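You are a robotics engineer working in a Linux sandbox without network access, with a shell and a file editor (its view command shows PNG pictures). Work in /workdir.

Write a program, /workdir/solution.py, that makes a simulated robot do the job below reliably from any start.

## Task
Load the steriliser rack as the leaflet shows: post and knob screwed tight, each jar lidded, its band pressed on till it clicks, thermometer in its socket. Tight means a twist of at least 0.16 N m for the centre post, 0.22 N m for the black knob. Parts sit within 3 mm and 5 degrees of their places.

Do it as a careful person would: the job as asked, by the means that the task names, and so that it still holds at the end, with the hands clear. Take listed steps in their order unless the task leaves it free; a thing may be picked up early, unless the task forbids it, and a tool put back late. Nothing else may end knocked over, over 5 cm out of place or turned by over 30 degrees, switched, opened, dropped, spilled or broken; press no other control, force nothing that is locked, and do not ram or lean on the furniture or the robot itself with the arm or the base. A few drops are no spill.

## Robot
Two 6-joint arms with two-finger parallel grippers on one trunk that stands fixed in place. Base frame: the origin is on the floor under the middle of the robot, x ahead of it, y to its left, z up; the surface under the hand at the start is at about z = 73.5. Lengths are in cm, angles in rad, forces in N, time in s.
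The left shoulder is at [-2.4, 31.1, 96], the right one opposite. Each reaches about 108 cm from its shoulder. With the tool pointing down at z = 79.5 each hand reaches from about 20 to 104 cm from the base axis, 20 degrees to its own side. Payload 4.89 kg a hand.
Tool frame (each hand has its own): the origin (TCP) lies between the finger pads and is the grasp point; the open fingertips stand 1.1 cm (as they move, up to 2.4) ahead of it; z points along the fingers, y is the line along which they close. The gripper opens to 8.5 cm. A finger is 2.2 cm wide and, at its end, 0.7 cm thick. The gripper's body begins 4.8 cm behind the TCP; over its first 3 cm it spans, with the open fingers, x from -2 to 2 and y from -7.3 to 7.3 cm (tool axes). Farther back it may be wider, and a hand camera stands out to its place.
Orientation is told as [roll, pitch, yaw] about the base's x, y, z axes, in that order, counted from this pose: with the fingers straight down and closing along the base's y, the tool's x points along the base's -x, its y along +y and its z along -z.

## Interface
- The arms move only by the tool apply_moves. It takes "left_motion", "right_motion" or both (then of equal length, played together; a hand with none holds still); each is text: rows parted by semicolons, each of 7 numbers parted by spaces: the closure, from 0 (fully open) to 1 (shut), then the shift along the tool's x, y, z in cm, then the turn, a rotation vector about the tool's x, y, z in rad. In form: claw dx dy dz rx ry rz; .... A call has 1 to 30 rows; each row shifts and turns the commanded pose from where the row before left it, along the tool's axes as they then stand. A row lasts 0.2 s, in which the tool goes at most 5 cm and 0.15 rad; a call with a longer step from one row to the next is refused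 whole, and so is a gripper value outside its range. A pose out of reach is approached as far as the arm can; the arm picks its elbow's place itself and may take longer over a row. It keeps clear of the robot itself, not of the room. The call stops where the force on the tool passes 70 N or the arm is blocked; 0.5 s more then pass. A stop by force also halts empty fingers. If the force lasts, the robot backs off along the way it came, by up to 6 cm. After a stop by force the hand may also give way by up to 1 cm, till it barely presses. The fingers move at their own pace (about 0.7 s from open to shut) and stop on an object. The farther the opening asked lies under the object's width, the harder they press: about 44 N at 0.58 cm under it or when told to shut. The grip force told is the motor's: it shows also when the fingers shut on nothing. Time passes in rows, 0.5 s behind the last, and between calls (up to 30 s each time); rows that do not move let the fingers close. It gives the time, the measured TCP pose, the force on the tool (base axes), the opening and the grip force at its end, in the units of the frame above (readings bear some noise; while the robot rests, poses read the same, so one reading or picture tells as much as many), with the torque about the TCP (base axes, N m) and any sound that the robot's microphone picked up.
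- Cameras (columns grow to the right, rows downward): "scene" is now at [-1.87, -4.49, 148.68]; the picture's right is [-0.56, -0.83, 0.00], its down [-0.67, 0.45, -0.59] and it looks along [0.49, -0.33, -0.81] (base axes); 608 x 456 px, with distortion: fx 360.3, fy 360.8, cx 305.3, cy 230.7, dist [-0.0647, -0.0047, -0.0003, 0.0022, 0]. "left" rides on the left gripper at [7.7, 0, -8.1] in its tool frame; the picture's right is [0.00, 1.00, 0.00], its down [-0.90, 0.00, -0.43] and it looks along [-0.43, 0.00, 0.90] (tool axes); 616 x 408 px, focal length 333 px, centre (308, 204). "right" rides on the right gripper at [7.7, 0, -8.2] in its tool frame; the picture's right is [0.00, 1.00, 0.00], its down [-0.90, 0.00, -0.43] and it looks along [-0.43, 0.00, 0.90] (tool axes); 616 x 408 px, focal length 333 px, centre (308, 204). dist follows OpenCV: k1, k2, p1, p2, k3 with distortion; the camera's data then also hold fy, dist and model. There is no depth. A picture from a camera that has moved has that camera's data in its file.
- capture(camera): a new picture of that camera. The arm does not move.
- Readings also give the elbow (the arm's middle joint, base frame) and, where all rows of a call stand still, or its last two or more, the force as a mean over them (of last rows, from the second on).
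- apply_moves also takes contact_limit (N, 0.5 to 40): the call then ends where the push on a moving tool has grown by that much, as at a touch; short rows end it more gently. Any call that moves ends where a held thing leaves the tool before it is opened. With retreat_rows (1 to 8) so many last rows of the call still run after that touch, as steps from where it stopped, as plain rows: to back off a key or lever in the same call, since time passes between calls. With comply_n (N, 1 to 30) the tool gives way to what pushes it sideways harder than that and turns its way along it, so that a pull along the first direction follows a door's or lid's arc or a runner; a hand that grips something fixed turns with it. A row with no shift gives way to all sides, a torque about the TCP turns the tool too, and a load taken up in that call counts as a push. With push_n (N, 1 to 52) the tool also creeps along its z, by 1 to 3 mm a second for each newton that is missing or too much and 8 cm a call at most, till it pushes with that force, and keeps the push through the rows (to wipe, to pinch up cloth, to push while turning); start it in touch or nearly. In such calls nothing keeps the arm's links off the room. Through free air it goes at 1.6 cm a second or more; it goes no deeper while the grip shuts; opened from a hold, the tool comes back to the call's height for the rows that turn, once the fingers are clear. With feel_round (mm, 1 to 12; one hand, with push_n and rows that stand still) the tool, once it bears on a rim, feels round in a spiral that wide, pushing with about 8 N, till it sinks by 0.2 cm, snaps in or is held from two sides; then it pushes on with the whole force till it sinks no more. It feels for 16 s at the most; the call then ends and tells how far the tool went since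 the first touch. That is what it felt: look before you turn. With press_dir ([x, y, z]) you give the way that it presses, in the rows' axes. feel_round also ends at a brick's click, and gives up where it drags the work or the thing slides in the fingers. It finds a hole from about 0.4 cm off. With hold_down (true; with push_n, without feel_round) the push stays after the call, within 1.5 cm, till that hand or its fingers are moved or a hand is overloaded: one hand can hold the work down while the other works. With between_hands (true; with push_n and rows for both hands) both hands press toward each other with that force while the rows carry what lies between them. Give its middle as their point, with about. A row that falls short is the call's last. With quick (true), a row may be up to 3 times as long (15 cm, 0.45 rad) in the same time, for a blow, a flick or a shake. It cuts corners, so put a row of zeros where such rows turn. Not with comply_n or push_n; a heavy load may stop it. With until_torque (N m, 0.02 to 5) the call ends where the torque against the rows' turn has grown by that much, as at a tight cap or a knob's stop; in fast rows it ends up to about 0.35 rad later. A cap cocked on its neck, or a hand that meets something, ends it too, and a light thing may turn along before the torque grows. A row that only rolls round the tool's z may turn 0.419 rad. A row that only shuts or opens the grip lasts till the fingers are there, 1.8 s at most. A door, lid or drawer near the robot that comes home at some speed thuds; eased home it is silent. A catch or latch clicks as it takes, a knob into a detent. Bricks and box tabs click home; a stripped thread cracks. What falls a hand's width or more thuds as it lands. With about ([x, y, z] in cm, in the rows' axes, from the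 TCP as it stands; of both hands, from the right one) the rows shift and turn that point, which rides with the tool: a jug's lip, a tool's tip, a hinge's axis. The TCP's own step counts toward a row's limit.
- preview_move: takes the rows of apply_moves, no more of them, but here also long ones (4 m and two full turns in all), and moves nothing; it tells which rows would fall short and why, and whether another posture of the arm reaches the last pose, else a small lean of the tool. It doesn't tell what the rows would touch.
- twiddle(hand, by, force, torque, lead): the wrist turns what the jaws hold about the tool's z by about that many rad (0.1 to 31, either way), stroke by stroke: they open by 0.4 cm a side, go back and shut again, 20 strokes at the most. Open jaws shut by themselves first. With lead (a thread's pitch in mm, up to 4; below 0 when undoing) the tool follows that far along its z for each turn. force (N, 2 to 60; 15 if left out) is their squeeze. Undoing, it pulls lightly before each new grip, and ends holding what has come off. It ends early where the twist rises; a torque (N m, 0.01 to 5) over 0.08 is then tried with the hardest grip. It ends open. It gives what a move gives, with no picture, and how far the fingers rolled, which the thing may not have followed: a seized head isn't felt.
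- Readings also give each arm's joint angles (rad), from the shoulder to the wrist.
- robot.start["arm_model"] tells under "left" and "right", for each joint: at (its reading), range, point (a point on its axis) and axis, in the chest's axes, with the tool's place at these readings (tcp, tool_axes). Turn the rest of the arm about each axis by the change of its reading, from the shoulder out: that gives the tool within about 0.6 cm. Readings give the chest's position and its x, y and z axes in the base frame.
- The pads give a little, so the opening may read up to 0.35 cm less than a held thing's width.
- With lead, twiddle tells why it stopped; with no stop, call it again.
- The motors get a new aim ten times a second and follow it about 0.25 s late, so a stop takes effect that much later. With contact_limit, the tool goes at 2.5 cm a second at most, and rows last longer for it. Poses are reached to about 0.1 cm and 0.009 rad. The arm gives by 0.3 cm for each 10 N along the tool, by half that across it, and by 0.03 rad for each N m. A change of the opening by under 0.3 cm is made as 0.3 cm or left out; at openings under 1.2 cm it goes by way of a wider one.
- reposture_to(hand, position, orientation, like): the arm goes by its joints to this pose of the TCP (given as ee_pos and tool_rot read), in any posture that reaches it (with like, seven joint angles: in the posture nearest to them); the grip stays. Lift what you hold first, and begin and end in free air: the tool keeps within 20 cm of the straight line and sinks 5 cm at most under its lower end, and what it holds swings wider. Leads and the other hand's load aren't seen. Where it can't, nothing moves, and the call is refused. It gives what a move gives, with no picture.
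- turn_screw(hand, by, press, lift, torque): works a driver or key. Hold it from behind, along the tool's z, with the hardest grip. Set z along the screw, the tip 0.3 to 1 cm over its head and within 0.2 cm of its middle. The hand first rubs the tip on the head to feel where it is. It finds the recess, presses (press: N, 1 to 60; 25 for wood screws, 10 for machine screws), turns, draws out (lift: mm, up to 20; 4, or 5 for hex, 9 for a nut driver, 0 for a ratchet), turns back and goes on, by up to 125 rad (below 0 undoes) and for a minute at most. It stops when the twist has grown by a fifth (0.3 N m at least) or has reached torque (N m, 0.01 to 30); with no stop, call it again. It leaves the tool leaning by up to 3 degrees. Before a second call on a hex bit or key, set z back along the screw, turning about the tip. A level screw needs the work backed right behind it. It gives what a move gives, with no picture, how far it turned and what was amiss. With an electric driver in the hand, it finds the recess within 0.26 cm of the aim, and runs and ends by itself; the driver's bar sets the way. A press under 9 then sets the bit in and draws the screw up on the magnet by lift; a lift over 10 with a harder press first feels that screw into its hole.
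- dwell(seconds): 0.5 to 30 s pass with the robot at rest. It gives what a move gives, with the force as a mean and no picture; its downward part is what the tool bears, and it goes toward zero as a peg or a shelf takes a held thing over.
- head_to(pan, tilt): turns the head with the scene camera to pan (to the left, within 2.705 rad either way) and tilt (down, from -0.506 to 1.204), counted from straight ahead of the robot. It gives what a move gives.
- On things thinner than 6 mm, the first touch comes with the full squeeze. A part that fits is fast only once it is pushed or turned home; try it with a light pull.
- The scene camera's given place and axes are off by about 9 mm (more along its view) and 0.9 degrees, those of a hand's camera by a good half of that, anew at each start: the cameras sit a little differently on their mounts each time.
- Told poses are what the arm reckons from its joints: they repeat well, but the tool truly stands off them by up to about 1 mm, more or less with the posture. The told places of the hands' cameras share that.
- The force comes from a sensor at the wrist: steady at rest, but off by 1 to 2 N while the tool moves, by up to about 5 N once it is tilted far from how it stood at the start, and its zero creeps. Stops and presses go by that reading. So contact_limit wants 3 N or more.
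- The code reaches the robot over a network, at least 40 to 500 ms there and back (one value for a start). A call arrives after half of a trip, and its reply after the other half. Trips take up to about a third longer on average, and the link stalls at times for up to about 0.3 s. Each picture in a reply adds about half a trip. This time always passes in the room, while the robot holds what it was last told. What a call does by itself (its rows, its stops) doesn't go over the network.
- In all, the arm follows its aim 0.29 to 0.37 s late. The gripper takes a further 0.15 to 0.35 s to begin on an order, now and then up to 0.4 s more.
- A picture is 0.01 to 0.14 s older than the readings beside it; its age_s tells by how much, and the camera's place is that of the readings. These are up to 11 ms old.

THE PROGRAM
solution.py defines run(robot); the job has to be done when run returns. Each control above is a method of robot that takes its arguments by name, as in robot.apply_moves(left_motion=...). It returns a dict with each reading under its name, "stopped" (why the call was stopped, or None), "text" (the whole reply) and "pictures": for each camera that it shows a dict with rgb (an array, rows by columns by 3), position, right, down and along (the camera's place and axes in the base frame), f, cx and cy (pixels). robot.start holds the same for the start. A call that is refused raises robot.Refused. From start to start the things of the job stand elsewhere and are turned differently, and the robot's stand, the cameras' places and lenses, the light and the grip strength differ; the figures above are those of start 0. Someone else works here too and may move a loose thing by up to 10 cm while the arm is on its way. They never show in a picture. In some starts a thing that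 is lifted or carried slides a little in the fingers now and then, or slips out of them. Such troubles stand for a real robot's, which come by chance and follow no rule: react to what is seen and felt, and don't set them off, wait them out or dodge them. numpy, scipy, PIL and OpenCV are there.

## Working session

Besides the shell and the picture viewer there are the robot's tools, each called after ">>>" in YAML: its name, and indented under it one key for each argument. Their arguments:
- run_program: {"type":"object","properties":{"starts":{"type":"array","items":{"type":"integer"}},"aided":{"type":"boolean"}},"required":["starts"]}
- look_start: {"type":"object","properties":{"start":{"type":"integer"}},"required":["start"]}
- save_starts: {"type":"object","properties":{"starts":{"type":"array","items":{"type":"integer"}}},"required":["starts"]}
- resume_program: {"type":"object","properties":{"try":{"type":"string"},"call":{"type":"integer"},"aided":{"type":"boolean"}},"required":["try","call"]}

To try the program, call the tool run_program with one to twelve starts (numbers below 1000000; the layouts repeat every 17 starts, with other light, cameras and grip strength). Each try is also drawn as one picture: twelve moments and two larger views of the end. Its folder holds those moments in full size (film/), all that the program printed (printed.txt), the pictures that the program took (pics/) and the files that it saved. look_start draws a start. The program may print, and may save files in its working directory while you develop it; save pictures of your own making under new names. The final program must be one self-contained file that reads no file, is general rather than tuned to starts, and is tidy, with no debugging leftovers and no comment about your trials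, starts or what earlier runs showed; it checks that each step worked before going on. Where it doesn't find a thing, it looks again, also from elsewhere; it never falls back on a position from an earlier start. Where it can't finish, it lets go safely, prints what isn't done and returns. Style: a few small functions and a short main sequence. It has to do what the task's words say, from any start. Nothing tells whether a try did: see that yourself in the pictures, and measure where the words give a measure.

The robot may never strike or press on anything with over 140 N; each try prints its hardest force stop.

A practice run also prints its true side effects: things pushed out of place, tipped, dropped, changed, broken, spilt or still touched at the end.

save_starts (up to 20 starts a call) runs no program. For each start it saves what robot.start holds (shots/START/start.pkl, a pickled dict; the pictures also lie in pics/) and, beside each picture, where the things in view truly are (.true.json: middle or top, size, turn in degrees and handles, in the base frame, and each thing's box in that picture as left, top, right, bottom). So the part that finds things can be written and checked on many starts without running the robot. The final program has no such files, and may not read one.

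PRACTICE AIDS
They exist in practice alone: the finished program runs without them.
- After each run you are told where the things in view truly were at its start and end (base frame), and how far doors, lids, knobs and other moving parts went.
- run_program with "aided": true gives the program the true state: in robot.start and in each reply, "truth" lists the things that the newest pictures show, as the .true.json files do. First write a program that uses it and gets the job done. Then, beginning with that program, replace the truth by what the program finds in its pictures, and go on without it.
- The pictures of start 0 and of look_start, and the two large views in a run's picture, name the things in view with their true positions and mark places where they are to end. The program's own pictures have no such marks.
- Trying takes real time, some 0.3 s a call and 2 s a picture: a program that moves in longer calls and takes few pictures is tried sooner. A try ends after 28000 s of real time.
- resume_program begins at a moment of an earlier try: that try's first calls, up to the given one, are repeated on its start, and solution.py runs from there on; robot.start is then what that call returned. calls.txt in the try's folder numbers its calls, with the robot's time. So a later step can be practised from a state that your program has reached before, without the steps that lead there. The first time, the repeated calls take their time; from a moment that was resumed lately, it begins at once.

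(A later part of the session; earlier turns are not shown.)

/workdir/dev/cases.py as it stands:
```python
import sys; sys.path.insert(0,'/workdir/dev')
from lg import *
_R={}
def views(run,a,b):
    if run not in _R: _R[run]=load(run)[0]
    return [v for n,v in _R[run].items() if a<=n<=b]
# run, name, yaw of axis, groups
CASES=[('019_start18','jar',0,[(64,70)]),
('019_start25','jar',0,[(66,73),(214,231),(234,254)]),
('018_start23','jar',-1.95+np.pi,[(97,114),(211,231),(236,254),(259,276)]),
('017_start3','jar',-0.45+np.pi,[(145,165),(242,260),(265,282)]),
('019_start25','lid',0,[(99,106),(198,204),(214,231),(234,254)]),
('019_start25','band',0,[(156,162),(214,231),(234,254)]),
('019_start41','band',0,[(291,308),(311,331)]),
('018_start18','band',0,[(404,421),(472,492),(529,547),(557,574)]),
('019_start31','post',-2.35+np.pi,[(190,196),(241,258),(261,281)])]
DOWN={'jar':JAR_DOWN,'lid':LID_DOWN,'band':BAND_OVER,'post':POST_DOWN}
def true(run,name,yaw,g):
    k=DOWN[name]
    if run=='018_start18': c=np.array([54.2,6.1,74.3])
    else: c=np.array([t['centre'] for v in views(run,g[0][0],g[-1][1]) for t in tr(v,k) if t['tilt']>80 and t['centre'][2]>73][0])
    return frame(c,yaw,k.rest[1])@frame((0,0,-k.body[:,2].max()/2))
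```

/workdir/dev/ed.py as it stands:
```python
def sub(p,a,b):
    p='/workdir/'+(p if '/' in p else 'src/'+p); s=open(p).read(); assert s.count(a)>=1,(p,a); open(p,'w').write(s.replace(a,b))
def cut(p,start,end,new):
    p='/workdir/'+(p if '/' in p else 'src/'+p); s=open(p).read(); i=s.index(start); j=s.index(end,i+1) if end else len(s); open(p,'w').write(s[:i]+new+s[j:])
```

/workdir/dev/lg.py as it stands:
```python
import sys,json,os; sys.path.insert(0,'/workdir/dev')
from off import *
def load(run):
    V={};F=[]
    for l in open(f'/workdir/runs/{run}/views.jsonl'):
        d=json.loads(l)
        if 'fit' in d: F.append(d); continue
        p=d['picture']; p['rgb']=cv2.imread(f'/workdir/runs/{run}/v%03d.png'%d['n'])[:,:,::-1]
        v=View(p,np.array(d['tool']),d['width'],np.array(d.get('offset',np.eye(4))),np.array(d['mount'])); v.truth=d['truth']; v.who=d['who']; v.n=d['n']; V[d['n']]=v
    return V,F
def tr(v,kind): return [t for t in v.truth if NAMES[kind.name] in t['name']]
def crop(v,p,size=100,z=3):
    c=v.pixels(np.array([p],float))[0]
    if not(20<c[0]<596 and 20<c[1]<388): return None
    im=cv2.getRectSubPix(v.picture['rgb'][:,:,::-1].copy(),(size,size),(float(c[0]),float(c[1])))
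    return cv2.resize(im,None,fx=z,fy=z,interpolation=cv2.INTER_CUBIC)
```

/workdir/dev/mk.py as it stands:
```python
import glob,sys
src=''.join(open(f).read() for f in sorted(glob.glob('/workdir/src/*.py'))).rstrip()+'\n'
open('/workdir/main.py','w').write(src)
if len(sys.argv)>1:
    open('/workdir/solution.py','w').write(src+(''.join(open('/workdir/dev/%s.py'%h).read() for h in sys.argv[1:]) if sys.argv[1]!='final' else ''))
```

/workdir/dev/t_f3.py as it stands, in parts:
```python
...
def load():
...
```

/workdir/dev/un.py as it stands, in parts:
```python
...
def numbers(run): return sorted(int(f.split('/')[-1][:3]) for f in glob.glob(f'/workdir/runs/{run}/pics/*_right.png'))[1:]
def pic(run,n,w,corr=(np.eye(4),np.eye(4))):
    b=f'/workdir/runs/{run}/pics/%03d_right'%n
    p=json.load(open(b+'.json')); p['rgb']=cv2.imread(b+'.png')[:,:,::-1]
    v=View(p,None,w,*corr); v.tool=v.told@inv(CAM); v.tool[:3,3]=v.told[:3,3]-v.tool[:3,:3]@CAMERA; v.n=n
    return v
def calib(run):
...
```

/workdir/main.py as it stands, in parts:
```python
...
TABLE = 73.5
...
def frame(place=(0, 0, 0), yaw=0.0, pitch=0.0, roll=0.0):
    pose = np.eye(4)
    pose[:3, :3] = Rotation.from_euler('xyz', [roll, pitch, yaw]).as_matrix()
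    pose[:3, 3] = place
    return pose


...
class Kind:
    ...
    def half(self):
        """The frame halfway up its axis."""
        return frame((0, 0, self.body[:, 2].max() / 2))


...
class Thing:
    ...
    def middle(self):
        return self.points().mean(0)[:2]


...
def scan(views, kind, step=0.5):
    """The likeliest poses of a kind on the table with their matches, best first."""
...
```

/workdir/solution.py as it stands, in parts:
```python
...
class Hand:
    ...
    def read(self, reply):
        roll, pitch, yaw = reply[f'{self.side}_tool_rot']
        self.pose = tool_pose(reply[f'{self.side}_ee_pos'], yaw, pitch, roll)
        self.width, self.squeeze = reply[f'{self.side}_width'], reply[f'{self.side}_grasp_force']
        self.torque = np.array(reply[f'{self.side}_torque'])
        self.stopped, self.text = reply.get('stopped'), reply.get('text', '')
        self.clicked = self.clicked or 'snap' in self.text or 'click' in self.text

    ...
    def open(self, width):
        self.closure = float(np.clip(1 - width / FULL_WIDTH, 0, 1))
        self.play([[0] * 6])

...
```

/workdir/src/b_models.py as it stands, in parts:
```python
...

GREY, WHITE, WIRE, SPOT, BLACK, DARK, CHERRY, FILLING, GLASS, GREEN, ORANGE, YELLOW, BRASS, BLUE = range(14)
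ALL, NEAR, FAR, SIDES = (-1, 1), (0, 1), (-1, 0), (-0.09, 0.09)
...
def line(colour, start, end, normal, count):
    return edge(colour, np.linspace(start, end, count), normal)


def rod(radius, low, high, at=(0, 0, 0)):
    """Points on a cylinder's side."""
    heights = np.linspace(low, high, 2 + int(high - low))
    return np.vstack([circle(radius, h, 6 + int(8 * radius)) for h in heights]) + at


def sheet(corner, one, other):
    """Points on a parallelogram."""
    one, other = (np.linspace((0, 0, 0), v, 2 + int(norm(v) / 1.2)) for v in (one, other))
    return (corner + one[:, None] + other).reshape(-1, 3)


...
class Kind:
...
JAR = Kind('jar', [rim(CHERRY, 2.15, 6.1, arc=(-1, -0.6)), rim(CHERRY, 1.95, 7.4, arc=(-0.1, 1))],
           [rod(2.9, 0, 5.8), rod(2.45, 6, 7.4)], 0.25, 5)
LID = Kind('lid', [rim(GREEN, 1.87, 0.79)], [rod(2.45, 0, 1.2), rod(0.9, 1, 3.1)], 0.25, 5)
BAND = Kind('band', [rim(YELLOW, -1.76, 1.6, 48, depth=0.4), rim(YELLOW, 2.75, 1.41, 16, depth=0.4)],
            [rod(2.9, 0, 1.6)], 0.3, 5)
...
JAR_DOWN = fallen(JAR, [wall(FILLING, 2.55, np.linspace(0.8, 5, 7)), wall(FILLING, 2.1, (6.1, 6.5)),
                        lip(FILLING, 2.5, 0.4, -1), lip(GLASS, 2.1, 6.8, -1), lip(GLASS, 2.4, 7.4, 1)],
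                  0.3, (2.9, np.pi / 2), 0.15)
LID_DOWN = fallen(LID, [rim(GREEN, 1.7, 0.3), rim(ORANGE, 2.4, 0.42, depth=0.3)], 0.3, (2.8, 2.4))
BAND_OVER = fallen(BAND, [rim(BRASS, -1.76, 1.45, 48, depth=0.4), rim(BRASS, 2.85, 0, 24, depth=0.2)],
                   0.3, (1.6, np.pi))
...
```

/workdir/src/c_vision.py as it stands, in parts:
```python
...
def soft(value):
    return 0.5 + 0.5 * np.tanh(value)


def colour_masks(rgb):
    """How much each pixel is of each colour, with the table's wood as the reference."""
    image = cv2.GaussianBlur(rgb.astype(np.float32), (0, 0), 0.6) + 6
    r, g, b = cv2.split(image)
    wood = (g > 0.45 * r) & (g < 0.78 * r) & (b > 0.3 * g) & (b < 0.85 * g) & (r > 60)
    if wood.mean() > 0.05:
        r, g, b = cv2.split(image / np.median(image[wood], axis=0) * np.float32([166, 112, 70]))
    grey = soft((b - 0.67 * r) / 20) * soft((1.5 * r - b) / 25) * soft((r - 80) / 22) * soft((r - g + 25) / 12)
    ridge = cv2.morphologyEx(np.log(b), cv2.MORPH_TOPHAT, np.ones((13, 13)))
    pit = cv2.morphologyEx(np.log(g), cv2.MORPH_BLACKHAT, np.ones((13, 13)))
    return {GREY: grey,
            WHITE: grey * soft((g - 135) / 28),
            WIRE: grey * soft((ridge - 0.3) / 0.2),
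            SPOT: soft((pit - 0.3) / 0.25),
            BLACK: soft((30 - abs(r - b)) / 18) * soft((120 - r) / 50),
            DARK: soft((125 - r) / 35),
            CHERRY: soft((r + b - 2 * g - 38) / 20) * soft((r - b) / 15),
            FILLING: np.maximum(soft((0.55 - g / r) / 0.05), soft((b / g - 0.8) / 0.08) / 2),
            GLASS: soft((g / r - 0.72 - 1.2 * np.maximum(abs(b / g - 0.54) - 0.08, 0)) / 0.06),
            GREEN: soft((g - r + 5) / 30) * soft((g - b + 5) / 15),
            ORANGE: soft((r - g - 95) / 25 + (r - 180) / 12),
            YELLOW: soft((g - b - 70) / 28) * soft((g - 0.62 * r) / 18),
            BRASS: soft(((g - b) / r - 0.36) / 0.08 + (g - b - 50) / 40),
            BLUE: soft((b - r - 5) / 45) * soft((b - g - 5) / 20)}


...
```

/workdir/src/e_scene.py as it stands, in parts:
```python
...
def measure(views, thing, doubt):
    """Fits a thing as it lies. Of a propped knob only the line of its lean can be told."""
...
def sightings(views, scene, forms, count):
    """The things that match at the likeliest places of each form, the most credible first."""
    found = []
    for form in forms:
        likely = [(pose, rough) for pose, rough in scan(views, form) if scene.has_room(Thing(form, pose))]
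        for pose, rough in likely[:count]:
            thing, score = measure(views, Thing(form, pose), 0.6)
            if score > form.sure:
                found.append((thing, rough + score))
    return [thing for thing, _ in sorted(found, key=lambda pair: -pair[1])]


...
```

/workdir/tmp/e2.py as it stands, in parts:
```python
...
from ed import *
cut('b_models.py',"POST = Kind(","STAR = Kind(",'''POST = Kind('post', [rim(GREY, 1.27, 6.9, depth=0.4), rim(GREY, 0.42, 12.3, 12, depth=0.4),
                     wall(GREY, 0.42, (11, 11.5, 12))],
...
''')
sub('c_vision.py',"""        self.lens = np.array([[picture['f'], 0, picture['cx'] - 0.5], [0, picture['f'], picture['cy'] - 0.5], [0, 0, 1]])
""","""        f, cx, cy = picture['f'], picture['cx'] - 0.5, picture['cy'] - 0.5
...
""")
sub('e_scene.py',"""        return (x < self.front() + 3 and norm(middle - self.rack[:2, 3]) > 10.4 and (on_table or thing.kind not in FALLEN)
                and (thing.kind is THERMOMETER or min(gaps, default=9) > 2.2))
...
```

```bash
cd /workdir && python - <<'E'
import sys; sys.path.insert(0,'dev')
from ed import *
sub('c_vision.py',"DARK: soft((125 - r) / 35),","WALNUT: soft((b / r - 0.5) / 0.06) * soft((150 - r) / 25),")
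cut('b_models.py',"BLOCK = ","EASEL = ","""BLOCK = Kind('block', [*(line(WALNUT, (-7, y, 0.9), (7, y, 0.9), (0, np.sign(y), 0), 10) for y in (-2.6, 2.6)),
                       line(WALNUT, (7.5, -2, 0.9), (7.5, 2, 0.9), (1, 0, 0), 4)],
             [sheet((-7.5, -2.6, 1.2), (15, 0, 0), (0, 5.2, 0)), rod(1.15, 1, 6, (5.2, 0, 0))], 0.15,
             yaws=np.arange(0, 2 * np.pi, 0.05), blur=0.4)
""")
sub('b_models.py',"BLACK, DARK,","BLACK, WALNUT,")
E
grep -n DARK src/*.py; cat tmp/t_all4.out; ps aux --sort=-%cpu | head -4; free -m
```

```text
start135 L16 easels 2 n 19 knob [array([ 63., -68.])]
start134 L15 easels 2 n 19 knob [array([ 38., -88.])]
start133 L14 easels 2 n 19 knob [array([ 36., -78.])]
start132 L13 easels 2 n 19 knob [array([ 69., -64.])]
start131 L12 easels 2 n 19 knob [array([ 66., -55.])]
start130 L11 easels 2 n 19 knob [array([ 67., -69.])]
start129 L10 easels 2 n 19 knob [array([ 66., -70.])]
start128 L9 easels 2 n 19 knob [array([ 62., -82.])]
start127 L8 easels 2 n 19 knob [array([ 38., -54.])]
start126 L7 easels 2 n 19 knob [array([ 65., -58.])] CHANGED jar! [34. -4.] lean 1.6
USER       PID %CPU %MEM    VSZ   RSS TTY      STAT START   TIME COMMAND
               total        used        free      shared  buff/cache   available
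Mem:            3984         659        2924          13         661        3325
Swap:              0           0           0
```

```bash
cd /workdir/dev && cat > t_tmp2.py <<'E'
from t_all import *
L=[]
for run in ('037_start126','037_start135','027_start118','024_start101'):
    corr,sc=calib(run); vs=[pic(run,n,8.53,corr) for n in numbers(run)[:6]]
    for kind,down in ((JAR,JAR_DOWN),(LID,LID_DOWN),(BAND,BAND_OVER)):
        U=[(measure(vs,Thing(kind,p),.6),r) for p,r in scan(vs,kind)[:5]]; D=scan(vs,down); o=''
        for (t,s),r in U:
            near=[(p,q) for p,q in D if norm(Thing(down,p).middle()-t.middle())<4]
            d=(near[0][1],measure(vs,Thing(down,near[0][0]),.6)[1]) if near else (0,0)
            o+=' | %.2f+%.2f v %.2f+%.2f'%(r,s,*d)
        print(run[9:],kind.name,o,flush=True)
E
python t_tmp2.py; sleep 240; cat ../tmp/t_all4.out | tail -n +11
```

```text
126 jar  | 0.59+0.62 v 0.46+0.46 | 0.55+0.63 v 0.30+0.27 | 0.51+0.49 v 0.53+0.41 | 0.46+0.56 v 0.55+0.51 | 0.46+0.61 v 0.35+0.41
126 lid  | 0.87+0.73 v 0.38+0.21 | 0.83+0.70 v 0.33+0.28 | 0.81+0.66 v 0.31+0.23 | 0.77+0.68 v 0.30+0.20 | 0.75+0.68 v 0.31+0.23
126 band  | 0.89+0.82 v 0.49+0.35 | 0.83+0.80 v 0.45+0.30 | 0.83+0.74 v 0.53+0.36 | 0.80+0.76 v 0.65+0.36 | 0.79+0.74 v 0.47+0.30
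135 jar  | 0.63+0.64 v 0.37+0.36 | 0.59+0.61 v 0.39+0.34 | 0.58+0.60 v 0.31+0.32 | 0.58+0.54 v 0.40+0.34 | 0.50+0.43 v 0.33+0.38
135 lid  | 0.85+0.70 v 0.46+0.34 | 0.79+0.71 v 0.40+0.32 | 0.77+0.61 v 0.31+0.20 | 0.74+0.59 v 0.28+0.15 | 0.50+0.40 v 0.25+0.15
135 band  | 0.86+0.65 v 0.53+0.35 | 0.80+0.67 v 0.50+0.31 | 0.75+0.66 v 0.61+0.38 | 0.74+0.63 v 0.44+0.30 | 0.71+0.60 v 0.44+0.29
118 jar  | 0.64+0.71 v 0.38+0.37 | 0.62+0.63 v 0.41+0.39 | 0.62+0.61 v 0.39+0.34 | 0.59+0.65 v 0.30+0.29 | 0.48+0.52 v 0.42+0.38
118 lid  | 0.86+0.74 v 0.47+0.37 | 0.85+0.77 v 0.41+0.33 | 0.81+0.66 v 0.30+0.20 | 0.76+0.62 v 0.29+0.18 | 0.55+0.46 v 0.30+0.19
118 band  | 0.91+0.83 v 0.57+0.40 | 0.88+0.78 v 0.60+0.45 | 0.87+0.82 v 0.65+0.48 | 0.80+0.75 v 0.51+0.39 | 0.74+0.69 v 0.50+0.36
101 jar  | 0.64+0.62 v 0.40+0.36 | 0.62+0.59 v 0.41+0.38 | 0.62+0.69 v 0.38+0.34 | 0.57+0.64 v 0.33+0.30 | 0.49+0.43 v 0.31+0.38
101 lid  | 0.85+0.74 v 0.38+0.30 | 0.81+0.72 v 0.42+0.33 | 0.79+0.65 v 0.27+0.20 | 0.75+0.63 v 0.29+0.15 | 0.55+0.46 v 0.28+0.17
101 band  | 0.87+0.77 v 0.45+0.33 | 0.80+0.69 v 0.49+0.33 | 0.80+0.71 v 0.67+0.41 | 0.78+0.74 v 0.52+0.40 | 0.71+0.62 v 0.44+0.33
start125 L6 easels 2 n 19 knob [array([ 54., -60.])]
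start124 L5 easels 2 n 19 knob [array([ 73., -65.])]
start123 L4 easels 2 n 19 knob [array([ 46., -62.])]
start122 L3 easels 2 n 19 knob [array([ 67., -73.])]
start121 L2 easels 2 n 19 knob [array([ 68., -79.])]
start120 L1 easels 2 n 19 knob [array([ 71., -59.])]
start119 L0 easels 2 n 19 knob [array([ 66., -74.])]
start118 L16 easels 2 n 19 knob [array([ 63., -68.])]
```

```bash
cd /workdir && python dev/mk.py && cd dev && cat > t_tmp2.py <<'E'
from t_f3 import *
import cases as C
def both(tag,vs,down,c):
    up=down.upright; o=f'{tag:18} {up.name} n{len(vs)}'
    for k in (down,up):
        near=[(p,q) for p,q in scan(vs,k) if norm(Thing(k,p).middle()-c[:2])<3.5]
        o+=' | %.2f+%.2f'%((near[0][1],measure(vs,Thing(k,near[0][0]),.6)[1]) if near else (0,0))
    t=Thing(up,frame((*c[:2],TABLE+up.rest[0]))); o+=' | relocate upright %.2f'%measure(vs,t,.6)[1]
    print(o,flush=True)
    for v in vs: v.__dict__.pop('masks',None)
for tag,name,c,vs,sc in load():
    if name=='jar': both(tag,vs,JAR_DOWN,c)
for run,name,yaw,g in C.CASES:
    if name in ('lid','band'):
        k=C.DOWN[name]; c=(C.true(run,name,yaw,g)@k.half())[:3,3]
        for a,b in g: both(run[4:]+':%d'%a,C.views(run,a,b),k,c)
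E
python t_tmp2.py; sleep 200; cat ../tmp/t_all4.out | tail -n +19
```

```text
start129           jar n6 | 0.34+0.42 | 0.21+0.13 | relocate upright 0.13
start129           jar n6 | 0.35+0.38 | 0.19+0.11 | relocate upright 0.11
start129           jar n6 | 0.34+0.43 | 0.18+0.10 | relocate upright 0.10
start18:64         jar n3 | 0.40+0.43 | 0.17+0.13 | relocate upright 0.13
start25:66         jar n3 | 0.34+0.49 | 0.16+0.11 | relocate upright 0.11
start25:214        jar n6 | 0.27+0.64 | 0.23+0.23 | relocate upright 0.23
start25:234        jar n6 | 0.28+0.55 | 0.00+0.00 | relocate upright 0.11
start23:97         jar n6 | 0.30+0.38 | 0.16+0.11 | relocate upright 0.10
start23:211        jar n6 | 0.48+0.42 | 0.13+0.07 | relocate upright 0.07
start23:236        jar n6 | 0.41+0.43 | 0.00+0.00 | relocate upright 0.08
start23:259        jar n6 | 0.34+0.41 | 0.15+0.12 | relocate upright 0.12
start3:145         jar n6 | 0.48+0.46 | 0.18+0.17 | relocate upright 0.09
start3:242         jar n6 | 0.43+0.54 | 0.16+0.12 | relocate upright 0.11
start3:265         jar n6 | 0.42+0.42 | 0.16+0.11 | relocate upright 0.11
start25:99         lid n3 | 0.66+0.63 | 0.53+0.35 | relocate upright 0.35
start25:198        lid n3 | 0.72+0.68 | 0.45+0.33 | relocate upright 0.33
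start25:214        lid n6 | 0.67+0.52 | 0.41+0.27 | relocate upright 0.27
start25:234        lid n6 | 0.64+0.54 | 0.38+0.25 | relocate upright 0.25
start25:156        band n3 | 0.95+0.71 | 0.34+0.23 | relocate upright 0.23
start25:214        band n6 | 0.92+0.57 | 0.34+0.26 | relocate upright 0.25
start25:234        band n6 | 0.60+0.64 | 0.23+0.29 | relocate upright 0.29
start41:291        band n6 | 0.90+0.58 | 0.48+0.31 | relocate upright 0.31
start41:311        band n6 | 0.83+0.69 | 0.35+0.30 | relocate upright 0.30
start18:404        band n6 | 0.75+0.50 | 0.46+0.30 | relocate upright 0.30
start18:472        band n6 | 0.92+0.71 | 0.29+0.21 | relocate upright 0.22
start18:529        band n6 | 0.87+0.71 | 0.34+0.33 | relocate upright 0.33
start18:557        band n6 | 0.75+0.50 | 0.47+0.30 | relocate upright 0.30
start117 L15 easels 2 n 19 knob [array([ 38., -88.])]
start116 L14 easels 2 n 19 knob [array([ 36., -78.])]
start115 L13 easels 2 n 19 knob [array([ 69., -64.])]
start114 L12 easels 2 n 19 knob [array([ 66., -55.])] CHANGED jar! [40.  9.] lean 0.7
start113 L11 easels 2 n 19 knob [array([ 67., -69.])]
start112 L10 easels 2 n 19 knob [array([ 66., -70.])]
```

```bash
cd /workdir && python - <<'E'
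import sys; sys.path.insert(0,'dev')
from ed import *
sub('e_scene.py',"found.append((thing, rough + score))","found.append((thing, rough + score - 0.25 * (form.rest[1] > 1)))")
sub('e_scene.py','''"""The things that match at the likeliest places of each form, the most credible first."""''','''"""The things that match at the likeliest places of each form, best first; in doubt a part counts as upright."""''')
E
sleep 420; cat tmp/t_all4.out | tail -n +25
```

```text
start111 L9 easels 2 n 19 knob [array([ 62., -82.])]
start110 L8 easels 2 n 19 knob [array([ 38., -54.])]
start109 L7 easels 2 n 19 knob [array([ 65., -58.])] CHANGED jar! [43. -2.] lean 1.6
start108 L6 easels 2 n 19 knob [array([ 54., -60.])]
start107 L5 easels 2 n 19 knob [array([ 73., -65.])]
start106 L4 easels 2 n 19 knob [array([ 46., -62.])]
start105 L3 easels 2 n 19 knob [array([ 67., -73.])]
start104 L2 easels 2 n 19 knob [array([ 68., -79.])]
```

```bash
cd /workdir && sleep 200; cat tmp/t_all4.out | tail -n +33; pkill -f t_all4.py; python dev/mk.py && cd dev && python - <<'E'
from t_all4 import *
with Pool(2) as p:
    for o in p.imap(one,['024_start109','027_start114','037_start126']): print(o,flush=True)
E
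cd .. && python dev/mk.py hook exp4 && python -c "import ast;ast.parse(open('solution.py').read())"
```

```text
start103 L1 easels 2 n 19 knob [array([ 71., -59.])]
start102 L0 easels 2 n 19 knob [array([ 66., -74.])]
start101 L16 easels 2 n 19 knob [array([ 62., -68.])]
start100 L15 easels 2 n 19 knob [array([ 39., -88.])]
start109 L7 easels 2 n 19 knob [array([ 65., -58.])]
start114 L12 easels 2 n 19 knob [array([ 66., -55.])]
start126 L7 easels 2 n 19 knob [array([ 65., -58.])]
```

>>> run_program:
  starts: [0,1,3,5,8,10,11,12,13,16]
  aided: true

```text
start 0: the program ran to its end; ended at 663 s after 311 calls; force stops 0; side effects: none; picture: runs/038_start0/film.png
truly, at the start (base frame, cm): steriliser rack middle [54.6, -42.6, 76.3], turned -89.0 degrees; jar of cherries middle [46.4, -18.6, 77.2], turned -171.0 degrees; jar of cherries middle [53.2, 9.3, 77.2], turned -92.0 degrees; jar of cherries middle [39.6, 1.1, 77.2], turned 177.0 degrees; jar of cherries middle [31.0, -7.3, 77.2], turned -101.0 degrees; jar of cherries middle [57.4, -23.2, 77.2], turned -19.0 degrees; glass lid middle [46.0, -73.7, 75.0], turned 56.0 degrees; glass lid middle [37.3, -52.8, 75.0], turned 122.0 degrees; glass lid middle [56.0, -58.2, 75.0], turned 55.0 degrees; glass lid middle [34.9, -75.8, 75.0], turned 149.0 degrees; glass lid middle [49.6, -85.8, 75.0], turned 4.0 degrees; blue hold-down star middle [60.7, -7.5, 74.8], turned 95.0 degrees; dial thermometer middle [36.5, -63.8, 74.6], turned -97.0 degrees; centre post middle [62.2, -65.8, 80.9], turned -90.0 degrees; brass band middle [31.6, -35.2, 74.3], turned -106.0 degrees; brass band middle [54.5, -70.7, 74.3], turned -101.0 degrees
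truly, at the end (base frame, cm): steriliser rack middle [54.6, -42.6, 76.3], turned -89.0 degrees; jar of cherries middle [46.4, -18.6, 77.2], turned -171.0 degrees; jar of cherries middle [53.2, 9.3, 77.2], turned -92.0 degrees; jar of cherries middle [39.6, 1.1, 77.2], turned 177.0 degrees; jar of cherries middle [31.0, -7.3, 77.2], turned -101.0 degrees; jar of cherries middle [57.4, -23.2, 77.2], turned -19.0 degrees; glass lid middle [56.0, -58.2, 75.0], turned 55.0 degrees; glass lid middle [34.9, -75.8, 75.0], turned 149.0 degrees; glass lid middle [49.6, -85.8, 75.0], turned 4.0 degrees; blue hold-down star middle [60.7, -7.5, 74.8], turned 95.0 degrees; centre post middle [56.3, -45.7, 77.4], turned -28.0 degrees; brass band middle [31.6, -35.2, 74.3], turned -106.0 degrees; brass band middle [54.5, -70.7, 74.3], turned -101.0 degrees; brass band middle [33.0, -94.9, 74.3], turned -156.0 degrees; brass band middle [62.4, -85.5, 74.3], turned -112.0 degrees; brass band middle [65.3, 7.8, 74.3], turned 11.0 degrees
EXP drop post 7 of 11
post: it slipped over its place
post: the fingers missed it
post: it is not to be seen
post: it is not where it was
post: it is not where it was
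post: it is not where it was
post: it is not to be seen
post: it is not where it was
post: it is not where it was
Not done: the post is not in its place. Still to be loaded: star, jar, lid, band, post, knob, thermometer.
calls 311 real 2102 s

start 1: the program ran to its end; ended at 836 s after 380 calls; force stops 0; side effects: none; picture: runs/038_start1/film.png
truly, at the start (base frame, cm): steriliser rack middle [67.9, -44.9, 76.3], turned 178.0 degrees; jar of cherries middle [52.1, -29.5, 77.2], turned -171.0 degrees; jar of cherries middle [40.6, -23.6, 77.2], turned 53.0 degrees; jar of cherries middle [52.6, -13.1, 77.2], turned -36.0 degrees; jar of cherries middle [42.7, -9.0, 77.2], turned -50.0 degrees; jar of cherries middle [65.2, -29.0, 77.2], turned -98.0 degrees; glass lid middle [72.4, -93.2, 75.0], turned -95.0 degrees; glass lid middle [64.2, -79.9, 75.0], turned -39.0 degrees; glass lid middle [43.0, -93.0, 75.0], turned 127.0 degrees; glass lid middle [43.0, -76.9, 75.0], turned 24.0 degrees; glass lid middle [52.9, -82.4, 75.0], turned 2.0 degrees; blue hold-down star middle [70.0, -12.1, 74.8], turned -54.0 degrees; dial thermometer middle [56.5, -74.1, 74.6], turned 57.0 degrees; brass band middle [37.1, -56.1, 74.3], turned -165.0 degrees; brass band middle [62.4, -61.1, 74.3], turned 96.0 degrees; brass band middle [49.0, -39.1, 74.3], turned 177.0 degrees
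truly, at the end (base frame, cm): steriliser rack middle [67.9, -44.9, 76.3], turned 178.0 degrees; jar of cherries middle [52.1, -29.5, 77.2], turned -171.0 degrees; jar of cherries middle [40.6, -23.6, 77.2], turned 53.0 degrees; jar of cherries middle [52.6, -13.1, 77.2], turned -36.0 degrees; jar of cherries middle [42.7, -9.0, 77.2], turned -50.0 degrees; jar of cherries middle [65.2, -29.0, 77.2], turned -98.0 degrees; glass lid middle [72.4, -93.2, 75.0], turned -95.0 degrees; glass lid middle [64.2, -79.9, 75.0], turned -39.0 degrees; glass lid middle [43.0, -93.0, 75.0], turned 127.0 degrees; glass lid middle [52.9, -82.4, 75.0], turned 2.0 degrees; blue hold-down star middle [70.0, -12.1, 74.8], turned -54.0 degrees; dial thermometer middle [56.5, -74.1, 74.6], turned 57.0 degrees; centre post middle [48.4, -64.9, 74.8], turned 89.0 degrees; brass band middle [62.4, -61.1, 74.3], turned 96.0 degrees; brass band middle [49.0, -39.1, 74.3], turned 177.0 degrees; brass band middle [58.5, -91.6, 74.3], turned -138.0 degrees
EXP drop post 3 of 11
post: it slipped
post: it is not where it was
post: it is not where it was
post: it is not where it was
post: it is not where it was
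post: it is not where it was
post: it is not where it was
post: it is not where it was
Not done: the post is not in its place. Still to be loaded: star, jar, lid, band, post, knob, thermometer.
calls 380 real 2261 s

start 3: the program ran to its end; ended at 1140 s after 479 calls; force stops 0; side effects: none; picture: runs/038_start3/film.png
truly, at the start (base frame, cm): steriliser rack middle [55.2, -39.5, 76.3], turned -90.0 degrees; jar of cherries middle [35.8, -46.3, 77.2], turned -13.0 degrees; jar of cherries middle [45.9, -13.1, 77.2], turned -113.0 degrees; jar of cherries middle [38.5, -28.2, 77.2], turned 180.0 degrees; jar of cherries middle [32.5, -19.5, 77.2], turned 107.0 degrees; jar of cherries middle [56.5, -23.5, 77.2], turned -94.0 degrees; glass lid middle [36.7, -71.5, 75.0], turned -173.0 degrees; glass lid middle [55.7, -90.0, 75.0], turned -112.0 degrees; glass lid middle [64.5, -56.6, 75.0], turned 9.0 degrees; glass lid middle [39.0, -57.6, 75.0], turned -143.0 degrees; blue hold-down star middle [60.0, -7.1, 74.8], turned -54.0 degrees; dial thermometer middle [46.9, -81.2, 74.6], turned -131.0 degrees; centre post middle [62.7, -65.6, 80.9], turned -88.0 degrees; brass band middle [56.6, -56.3, 74.3], turned -100.0 degrees; brass band middle [65.6, -88.8, 74.3], turned 70.0 degrees; brass band middle [47.1, -73.9, 74.3], turned -92.0 degrees
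truly, at the end (base frame, cm): steriliser rack middle [55.1, -39.5, 76.3], turned -90.0 degrees; jar of cherries middle [61.8, -39.5, 78.4], turned -12.0 degrees; jar of cherries middle [56.4, -33.8, 78.4], turned -179.0 degrees; jar of cherries middle [38.5, -27.2, 77.2], turned -161.0 degrees; jar of cherries middle [32.5, -19.5, 77.2], turned 107.0 degrees; jar of cherries middle [56.5, -23.5, 77.2], turned -94.0 degrees; glass lid middle [36.7, -71.5, 75.0], turned -173.0 degrees; glass lid middle [55.7, -90.0, 75.0], turned -112.0 degrees; glass lid middle [64.5, -56.6, 75.0], turned 9.0 degrees; glass lid middle [24.5, -77.8, 75.0], turned -143.0 degrees; blue hold-down star middle [60.0, -7.1, 74.8], turned -54.0 degrees; dial thermometer middle [46.9, -81.2, 74.6], turned -131.0 degrees; centre post middle [55.1, -39.5, 80.9], turned -57.0 degrees; brass band middle [56.6, -56.3, 74.3], turned -100.0 degrees; brass band middle [65.6, -88.8, 74.3], turned 70.0 degrees; brass band middle [47.1, -73.9, 74.3], turned -92.0 degrees
post: it slipped over its place
EXP drop jar 9 of 13
jar: it slipped over its place
jar: it is not in its place
jar: it does not go in
jar: it does not go in
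jar: it is not where it was
jar: it is not where it was
jar: it does not go in
jar: it is not where it was
jar: it is not where it was
jar: it slipped
Not done: the jar is not in its place. Still to be loaded: star, jar, lid, band, knob, thermometer.
calls 479 real 2512 s

start 5: the program ran to its end; ended at 607 s after 320 calls; force stops 0; side effects: none; picture: runs/038_start5/film.png
truly, at the start (base frame, cm): steriliser rack middle [51.7, -46.8, 76.3], turned 3.0 degrees; jar of cherries middle [49.1, -30.6, 77.2], turned -75.0 degrees; jar of cherries middle [39.5, -17.8, 77.2], turned -175.0 degrees; jar of cherries middle [70.0, -32.8, 77.2], turned 179.0 degrees; jar of cherries middle [29.8, -0.8, 77.2], turned 125.0 degrees; jar of cherries middle [59.8, -30.5, 77.2], turned -90.0 degrees; glass lid middle [49.5, -83.2, 75.0], turned 114.0 degrees; glass lid middle [59.0, -98.5, 75.0], turned 146.0 degrees; glass lid middle [70.0, -93.5, 75.0], turned -164.0 degrees; glass lid middle [49.4, -91.1, 75.0], turned 18.0 degrees; glass lid middle [29.4, -82.6, 75.0], turned 143.0 degrees; blue hold-down star middle [61.0, -10.8, 74.8], turned -57.0 degrees; dial thermometer middle [66.4, -79.9, 75.1], turned 75.0 degrees; centre post middle [67.2, -70.8, 80.9], turned -90.0 degrees; brass band middle [32.2, -69.5, 74.3], turned 27.0 degrees; brass band middle [62.1, -62.5, 74.3], turned -98.0 degrees
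truly, at the end (base frame, cm): steriliser rack middle [51.7, -46.8, 76.3], turned 3.0 degrees; jar of cherries middle [49.1, -30.6, 77.2], turned -75.0 degrees; jar of cherries middle [39.5, -17.8, 77.2], turned -175.0 degrees; jar of cherries middle [70.0, -32.8, 77.2], turned 179.0 degrees; jar of cherries middle [29.8, -0.8, 77.2], turned 125.0 degrees; jar of cherries middle [59.8, -30.5, 77.2], turned -90.0 degrees; glass lid middle [49.5, -83.2, 75.0], turned 114.0 degrees; glass lid middle [59.0, -98.5, 75.0], turned 146.0 degrees; glass lid middle [70.0, -93.5, 75.0], turned -164.0 degrees; glass lid middle [49.4, -91.1, 75.0], turned 18.0 degrees; glass lid middle [29.4, -82.6, 75.0], turned 143.0 degrees; blue hold-down star middle [61.0, -10.8, 74.8], turned -57.0 degrees; dial thermometer middle [66.4, -79.9, 75.1], turned 73.0 degrees; centre post middle [76.2, -74.2, 75.1], turned -97.0 degrees; brass band middle [32.2, -69.5, 74.3], turned 27.0 degrees; brass band middle [62.1, -62.5, 74.3], turned -98.0 degrees
EXP drop post 4 of 11
post: it slipped
post: it is not where it was
post: it is not where it was
post: it is not where it was
post: it is not where it was
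post: it is not where it was
post: it is not where it was
post: it is not where it was
Not done: the post is not in its place. Still to be loaded: star, jar, lid, band, post, knob, thermometer.
calls 320 real 2007 s

start 8: the program ran to its end; ended at 710 s after 313 calls; force stops 0; side effects: none; picture: runs/038_start8/film.png
truly, at the start (base frame, cm): steriliser rack middle [53.6, -41.0, 76.3], turned -90.0 degrees; jar of cherries middle [36.6, -21.8, 77.2], turned -106.0 degrees; jar of cherries middle [45.8, -4.0, 77.2], turned -145.0 degrees; jar of cherries middle [51.7, -24.0, 77.2], turned -143.0 degrees; jar of cherries middle [45.9, 6.6, 77.2], turned -31.0 degrees; jar of cherries middle [63.5, -21.9, 77.2], turned 31.0 degrees; glass lid middle [33.9, -36.7, 75.0], turned -8.0 degrees; glass lid middle [28.2, -58.5, 75.0], turned -160.0 degrees; glass lid middle [42.4, -96.0, 75.0], turned -152.0 degrees; glass lid middle [66.2, -56.1, 75.0], turned -87.0 degrees; glass lid middle [47.7, -74.1, 75.0], turned 163.0 degrees; blue hold-down star middle [60.7, -5.6, 74.8], turned -93.0 degrees; dial thermometer middle [63.8, -79.6, 74.6], turned 1.0 degrees; centre post middle [65.3, -65.3, 80.9], turned -118.0 degrees; brass band middle [48.8, -58.1, 74.3], turned -94.0 degrees; brass band middle [65.2, -94.4, 74.3], turned 91.0 degrees
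truly, at the end (base frame, cm): steriliser rack middle [53.6, -41.0, 76.3], turned -90.0 degrees; jar of cherries middle [36.6, -21.8, 77.2], turned -106.0 degrees; jar of cherries middle [45.8, -4.0, 77.2], turned -145.0 degrees; jar of cherries middle [51.7, -24.0, 77.2], turned -143.0 degrees; jar of cherries middle [45.9, 6.6, 77.2], turned -31.0 degrees; jar of cherries middle [63.5, -21.9, 77.2], turned 31.0 degrees; glass lid middle [33.9, -36.7, 75.0], turned -8.0 degrees; glass lid middle [42.4, -96.0, 75.0], turned -152.0 degrees; glass lid middle [66.2, -56.1, 75.0], turned -87.0 degrees; glass lid middle [47.7, -74.1, 75.0], turned 163.0 degrees; blue hold-down star middle [60.7, -5.6, 74.8], turned -93.0 degrees; dial thermometer middle [63.8, -79.6, 74.6], turned 1.0 degrees; centre post middle [55.5, -46.4, 80.9], turned -103.0 degrees; brass band middle [48.8, -58.1, 74.3], turned -94.0 degrees; brass band middle [65.2, -94.4, 74.3], turned 91.0 degrees; brass band middle [36.2, -76.3, 74.3], turned 34.0 degrees
EXP drop post 8 of 11
post: it slipped over its place
post: the fingers missed it
post: it is not where it was
post: it is not to be seen
post: it is not where it was
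post: it is not where it was
post: it is not where it was
post: it is not where it was
post: it is not where it was
Not done: the post is not in its place. Still to be loaded: star, jar, lid, band, post, knob, thermometer.
calls 313 real 2174 s

start 10: the program ran to its end; ended at 470 s after 241 calls; force stops 0; side effects: none; picture: runs/038_start10/film.png
truly, at the start (base frame, cm): steriliser rack middle [64.8, -46.5, 76.3], turned -88.0 degrees; jar of cherries middle [36.7, -30.2, 77.2], turned 153.0 degrees; jar of cherries middle [46.6, -36.9, 77.2], turned -6.0 degrees; jar of cherries middle [46.7, -23.1, 77.2], turned -49.0 degrees; jar of cherries middle [44.2, -7.1, 77.2], turned -97.0 degrees; jar of cherries middle [72.3, -30.0, 77.2], turned 38.0 degrees; glass lid middle [58.0, -67.4, 75.0], turned -165.0 degrees; glass lid middle [43.4, -45.5, 75.0], turned 95.0 degrees; glass lid middle [61.8, -86.1, 75.0], turned -168.0 degrees; glass lid middle [63.3, -93.5, 75.0], turned -170.0 degrees; blue hold-down star middle [66.2, -12.6, 74.8], turned -45.0 degrees; dial thermometer middle [77.1, -69.9, 75.3], turned -44.0 degrees; centre post middle [73.1, -69.5, 80.9], turned -84.0 degrees; brass band middle [72.3, -61.8, 74.3], turned 90.0 degrees; brass band middle [34.8, -79.5, 74.3], turned 124.0 degrees; brass band middle [55.6, -76.1, 74.3], turned -61.0 degrees
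truly, at the end (base frame, cm): steriliser rack middle [64.8, -46.5, 76.3], turned -88.0 degrees; jar of cherries middle [36.7, -30.2, 77.2], turned 153.0 degrees; jar of cherries middle [46.6, -36.9, 77.2], turned -6.0 degrees; jar of cherries middle [46.7, -23.1, 77.2], turned -49.0 degrees; jar of cherries middle [44.2, -7.1, 77.2], turned -97.0 degrees; jar of cherries middle [72.3, -30.0, 77.2], turned 38.0 degrees; glass lid middle [58.0, -67.4, 75.0], turned -165.0 degrees; glass lid middle [43.4, -45.5, 75.0], turned 95.0 degrees; blue hold-down star middle [66.2, -12.6, 74.8], turned -45.0 degrees; dial thermometer middle [77.1, -69.8, 75.3], turned -45.0 degrees; centre post middle [62.1, -45.0, 77.3], turned -94.0 degrees; brass band middle [72.3, -61.8, 74.3], turned 90.0 degrees; brass band middle [34.8, -79.5, 74.3], turned 124.0 degrees; brass band middle [73.2, 5.0, 74.3], turned -142.0 degrees; black knob middle [65.6, -69.6, 74.6], turned -34.0 degrees; leaflet middle [91.1, -22.0, 86.8], turned -90.0 degrees
EXP drop post 0 of 11
post: it slipped
post: it is not where it was
post: it is not where it was
post: it is not where it was
Not done: the post is not screwed home. Still to be loaded: star, jar, lid, band, knob, thermometer.
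calls 241 real 1329 s

start 11: the program ran to its end; ended at 2232 s after 1212 calls; force stops 0; side effects: jar rack jar2 was dropped, not set down; jar rack lid2 was dropped, not set down; jar rack post was dropped, not set down; picture: runs/038_start11/film.png
truly, at the start (base frame, cm): steriliser rack middle [56.3, -43.6, 76.3], turned -87.0 degrees; jar of cherries middle [33.0, -26.2, 77.2], turned -160.0 degrees; jar of cherries middle [43.2, -8.5, 77.2], turned -69.0 degrees; jar of cherries middle [59.1, -21.0, 77.2], turned 6.0 degrees; jar of cherries middle [27.6, -0.8, 77.2], turned 109.0 degrees; jar of cherries middle [51.4, -28.0, 77.2], turned 179.0 degrees; glass lid middle [31.4, -50.0, 75.0], turned 54.0 degrees; glass lid middle [40.0, -54.2, 75.0], turned -66.0 degrees; glass lid middle [44.0, -73.2, 75.0], turned -92.0 degrees; glass lid middle [45.5, -81.4, 75.0], turned -94.0 degrees; glass lid middle [56.5, -93.2, 75.0], turned 77.0 degrees; blue hold-down star middle [58.7, -3.9, 74.8], turned -77.0 degrees; dial thermometer middle [55.8, -81.2, 74.6], turned -127.0 degrees; centre post middle [62.2, -65.8, 80.9], turned -90.0 degrees; brass band middle [51.0, -62.6, 74.3], turned 170.0 degrees; brass band middle [55.5, -73.2, 74.3], turned 71.0 degrees
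truly, at the end (base frame, cm): steriliser rack middle [56.3, -43.6, 76.3], turned -87.0 degrees; jar of cherries middle [50.8, -39.9, 78.4], turned -164.0 degrees; jar of cherries middle [51.1, -47.8, 78.4], turned 166.0 degrees; jar of cherries middle [58.0, -37.3, 78.4], turned 142.0 degrees; jar of cherries middle [62.9, -43.3, 78.4], turned 30.0 degrees; jar of cherries middle [58.6, -49.7, 78.4], turned 151.0 degrees; glass lid middle [58.6, -49.7, 83.0], turned 79.0 degrees; glass lid middle [58.0, -37.3, 83.0], turned 4.0 degrees; glass lid middle [51.1, -47.8, 83.0], turned -133.0 degrees; glass lid middle [50.8, -39.9, 83.0], turned -45.0 degrees; glass lid middle [62.9, -43.4, 83.0], turned 109.0 degrees; blue hold-down star middle [56.5, -44.1, 84.5], turned -159.0 degrees; dial thermometer middle [55.8, -81.2, 74.6], turned -127.0 degrees; centre post middle [56.3, -43.6, 80.9], turned -48.0 degrees; brass band middle [51.1, -47.7, 82.4], turned -111.0 degrees; brass band middle [58.6, -49.7, 82.4], turned -24.0 degrees
EXP drop post 5 of 10
post: it slipped over its place
post: the fingers missed it
EXP drop jar 4 of 11
jar: it slipped
EXP drop jar 1 of 12
jar: it slipped
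EXP drop lid 8 of 13
lid: it slipped over its place
lid: it is not in its place
lid: the fingers met something
EXP drop lid 3 of 11
lid: it slipped
EXP drop knob 4 of 11
knob: it slipped
knob: the fingers missed it
knob: the fingers missed it
knob: the fingers missed it
knob: the fingers missed it
knob: the fingers missed it
knob: the fingers missed it
knob: the fingers missed it
Not done: the knob is not in its place. Still to be loaded: knob, thermometer.
calls 1212 real 3302 s

start 12: the program ran to its end; ended at 2218 s after 1027 calls; force stops 0; side effects: none; picture: runs/038_start12/film.png
truly, at the start (base frame, cm): steriliser rack middle [55.7, -40.2, 76.3], turned -89.0 degrees; jar of cherries middle [46.1, -24.0, 77.2], turned -78.0 degrees; jar of cherries middle [40.7, -15.0, 77.2], turned -157.0 degrees; jar of cherries middle [40.4, -5.0, 77.2], turned -120.0 degrees; jar of cherries middle [39.4, 8.9, 77.2], turned -147.0 degrees; jar of cherries middle [60.7, -23.9, 77.2], turned -111.0 degrees; glass lid middle [38.1, -29.2, 75.0], turned 100.0 degrees; glass lid middle [35.6, -41.9, 75.0], turned 163.0 degrees; glass lid middle [48.0, -77.0, 75.0], turned 71.0 degrees; glass lid middle [55.6, -85.2, 75.0], turned 72.0 degrees; glass lid middle [24.5, -80.0, 75.0], turned 115.0 degrees; blue hold-down star middle [58.4, -4.2, 74.8], turned -62.0 degrees; dial thermometer middle [65.4, -70.9, 75.3], turned -91.0 degrees; centre post middle [61.2, -66.9, 80.9], turned -75.0 degrees; brass band middle [42.6, -60.6, 74.3], turned -73.0 degrees; brass band middle [53.5, -57.8, 74.3], turned 12.0 degrees
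truly, at the end (base frame, cm): steriliser rack middle [55.7, -40.1, 76.3], turned -88.0 degrees; jar of cherries middle [50.6, -44.1, 78.4], turned -167.0 degrees; jar of cherries middle [57.9, -46.4, 78.4], turned 108.0 degrees; jar of cherries middle [50.3, -36.3, 78.4], turned -164.0 degrees; jar of cherries middle [62.4, -39.9, 78.4], turned 132.0 degrees; jar of cherries middle [57.7, -33.9, 78.4], turned 161.0 degrees; glass lid middle [50.3, -36.3, 83.0], turned 92.0 degrees; glass lid middle [58.0, -46.4, 83.0], turned 173.0 degrees; glass lid middle [50.7, -44.1, 83.0], turned 118.0 degrees; glass lid middle [57.7, -33.9, 83.0], turned 149.0 degrees; glass lid middle [62.5, -39.9, 83.0], turned -175.0 degrees; blue hold-down star middle [58.4, -4.2, 74.8], turned -62.0 degrees; dial thermometer middle [65.4, -70.9, 75.3], turned -91.0 degrees; centre post middle [55.7, -40.1, 80.9], turned 48.0 degrees; brass band middle [62.4, -39.9, 82.4], turned -27.0 degrees; brass band middle [50.3, -36.3, 82.4], turned 30.0 degrees
EXP drop post 5 of 11
post: it slipped
post: it is not where it was
EXP drop lid 0 of 8
lid: it slipped
EXP drop band 16 of 25
band: it slipped
EXP drop band 7 of 17
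band: it slipped
band: it does not go in
band: it does not go in
band: it is not to be seen
band: it does not go in
band: it does not go in
band: it is not to be seen
band: it does not go in
band: it does not go in
Not done: the band is not in its place. Still to be loaded: star, band, knob, thermometer.
calls 1027 real 3204 s

start 13: the program ran to its end; ended at 597 s after 310 calls; force stops 0; side effects: none; picture: runs/038_start13/film.png
truly, at the start (base frame, cm): steriliser rack middle [59.4, -48.0, 76.3], turned -92.0 degrees; jar of cherries middle [47.1, -21.2, 77.2], turned 120.0 degrees; jar of cherries middle [35.7, -19.2, 77.2], turned 41.0 degrees; jar of cherries middle [47.6, -11.6, 77.2], turned -79.0 degrees; jar of cherries middle [39.0, -2.7, 77.2], turned 166.0 degrees; jar of cherries middle [65.1, -30.1, 77.2], turned -137.0 degrees; glass lid middle [43.4, -58.9, 75.0], turned 2.0 degrees; glass lid middle [31.2, -80.3, 75.0], turned -41.0 degrees; glass lid middle [45.7, -67.6, 75.0], turned -180.0 degrees; glass lid middle [34.3, -64.0, 75.0], turned -139.0 degrees; glass lid middle [57.1, -69.0, 75.0], turned -121.0 degrees; blue hold-down star middle [64.9, -11.9, 74.8], turned -53.0 degrees; dial thermometer middle [53.4, -81.5, 74.6], turned -99.0 degrees; centre post middle [71.0, -71.1, 80.9], turned -101.0 degrees; brass band middle [41.7, -39.2, 74.3], turned 14.0 degrees; brass band middle [71.7, -88.9, 74.3], turned -5.0 degrees
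truly, at the end (base frame, cm): steriliser rack middle [59.4, -48.0, 76.3], turned -92.0 degrees; jar of cherries middle [47.1, -21.2, 77.2], turned 120.0 degrees; jar of cherries middle [35.7, -19.2, 77.2], turned 41.0 degrees; jar of cherries middle [47.6, -11.6, 77.2], turned -79.0 degrees; jar of cherries middle [39.0, -2.7, 77.2], turned 166.0 degrees; jar of cherries middle [65.1, -30.1, 77.2], turned -137.0 degrees; glass lid middle [43.4, -58.9, 75.0], turned 2.0 degrees; glass lid middle [31.2, -80.3, 75.0], turned -41.0 degrees; glass lid middle [57.1, -69.0, 75.0], turned -121.0 degrees; blue hold-down star middle [64.9, -11.9, 74.8], turned -53.0 degrees; dial thermometer middle [53.4, -81.5, 74.6], turned -99.0 degrees; centre post middle [71.4, -58.9, 74.8], turned -72.0 degrees; brass band middle [41.7, -39.2, 74.3], turned 14.0 degrees; brass band middle [71.7, -88.9, 74.3], turned -5.0 degrees; brass band middle [61.1, -99.5, 74.3], turned -62.0 degrees; brass band middle [31.7, -93.3, 74.3], turned 3.0 degrees
EXP drop post 4 of 11
post: it slipped
post: it is not to be seen
post: it is not where it was
post: it is not where it was
post: it is not where it was
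post: it is not where it was
post: it is not where it was
post: it is not where it was
Not done: the post is not in its place. Still to be loaded: star, jar, lid, band, post, knob, thermometer.
calls 310 real 2107 s

start 16: the program ran to its end; ended at 667 s after 305 calls; force stops 0; side effects: none; picture: runs/038_start16/film.png
truly, at the start (base frame, cm): steriliser rack middle [53.6, -51.0, 76.3], turned -90.0 degrees; jar of cherries middle [45.1, -32.1, 77.2], turned -94.0 degrees; jar of cherries middle [36.1, -28.2, 77.2], turned -19.0 degrees; jar of cherries middle [31.4, -43.0, 77.2], turned -113.0 degrees; jar of cherries middle [41.0, -1.8, 77.2], turned -96.0 degrees; jar of cherries middle [55.2, -28.8, 77.2], turned -61.0 degrees; glass lid middle [36.9, -53.9, 75.0], turned -149.0 degrees; glass lid middle [48.7, -96.4, 75.0], turned -105.0 degrees; glass lid middle [44.0, -69.6, 75.0], turned -11.0 degrees; glass lid middle [61.5, -94.4, 75.0], turned 111.0 degrees; glass lid middle [50.5, -105.7, 75.0], turned 55.0 degrees; blue hold-down star middle [55.2, -11.5, 74.8], turned 87.0 degrees; dial thermometer middle [60.1, -97.0, 75.4], turned -1.0 degrees; centre post middle [63.7, -75.7, 80.9], turned -82.0 degrees; brass band middle [54.0, -67.3, 74.3], turned -48.0 degrees; brass band middle [53.9, -76.2, 74.3], turned -90.0 degrees
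truly, at the end (base frame, cm): steriliser rack middle [53.6, -51.0, 76.3], turned -90.0 degrees; jar of cherries middle [45.1, -32.1, 77.2], turned -94.0 degrees; jar of cherries middle [36.1, -28.2, 77.2], turned -19.0 degrees; jar of cherries middle [41.0, -1.8, 77.2], turned -96.0 degrees; jar of cherries middle [55.2, -28.8, 77.2], turned -61.0 degrees; glass lid middle [48.7, -96.4, 75.0], turned -105.0 degrees; glass lid middle [61.5, -94.4, 75.0], turned 111.0 degrees; glass lid middle [50.5, -105.7, 75.0], turned 55.0 degrees; blue hold-down star middle [55.2, -11.5, 74.8], turned 87.0 degrees; dial thermometer middle [60.1, -97.0, 75.4], turned -1.0 degrees; centre post middle [56.0, -57.8, 80.9], turned -85.0 degrees; brass band middle [54.0, -67.3, 74.3], turned -48.0 degrees; brass band middle [53.9, -76.2, 74.3], turned -90.0 degrees; brass band middle [47.0, -85.9, 74.3], turned -24.0 degrees; brass band middle [32.5, -72.1, 74.3], turned 45.0 degrees; brass band middle [54.2, 3.4, 74.3], turned 155.0 degrees
EXP drop post 7 of 11
post: it slipped over its place
post: the fingers missed it
post: it is not where it was
post: it is not to be seen
post: it is not where it was
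post: it is not to be seen
post: it is not to be seen
post: it is not where it was
post: it is not to be seen
Not done: the post is not in its place. Still to be loaded: star, jar, lid, band, post, knob, thermometer.
calls 305 real 2176 s
```

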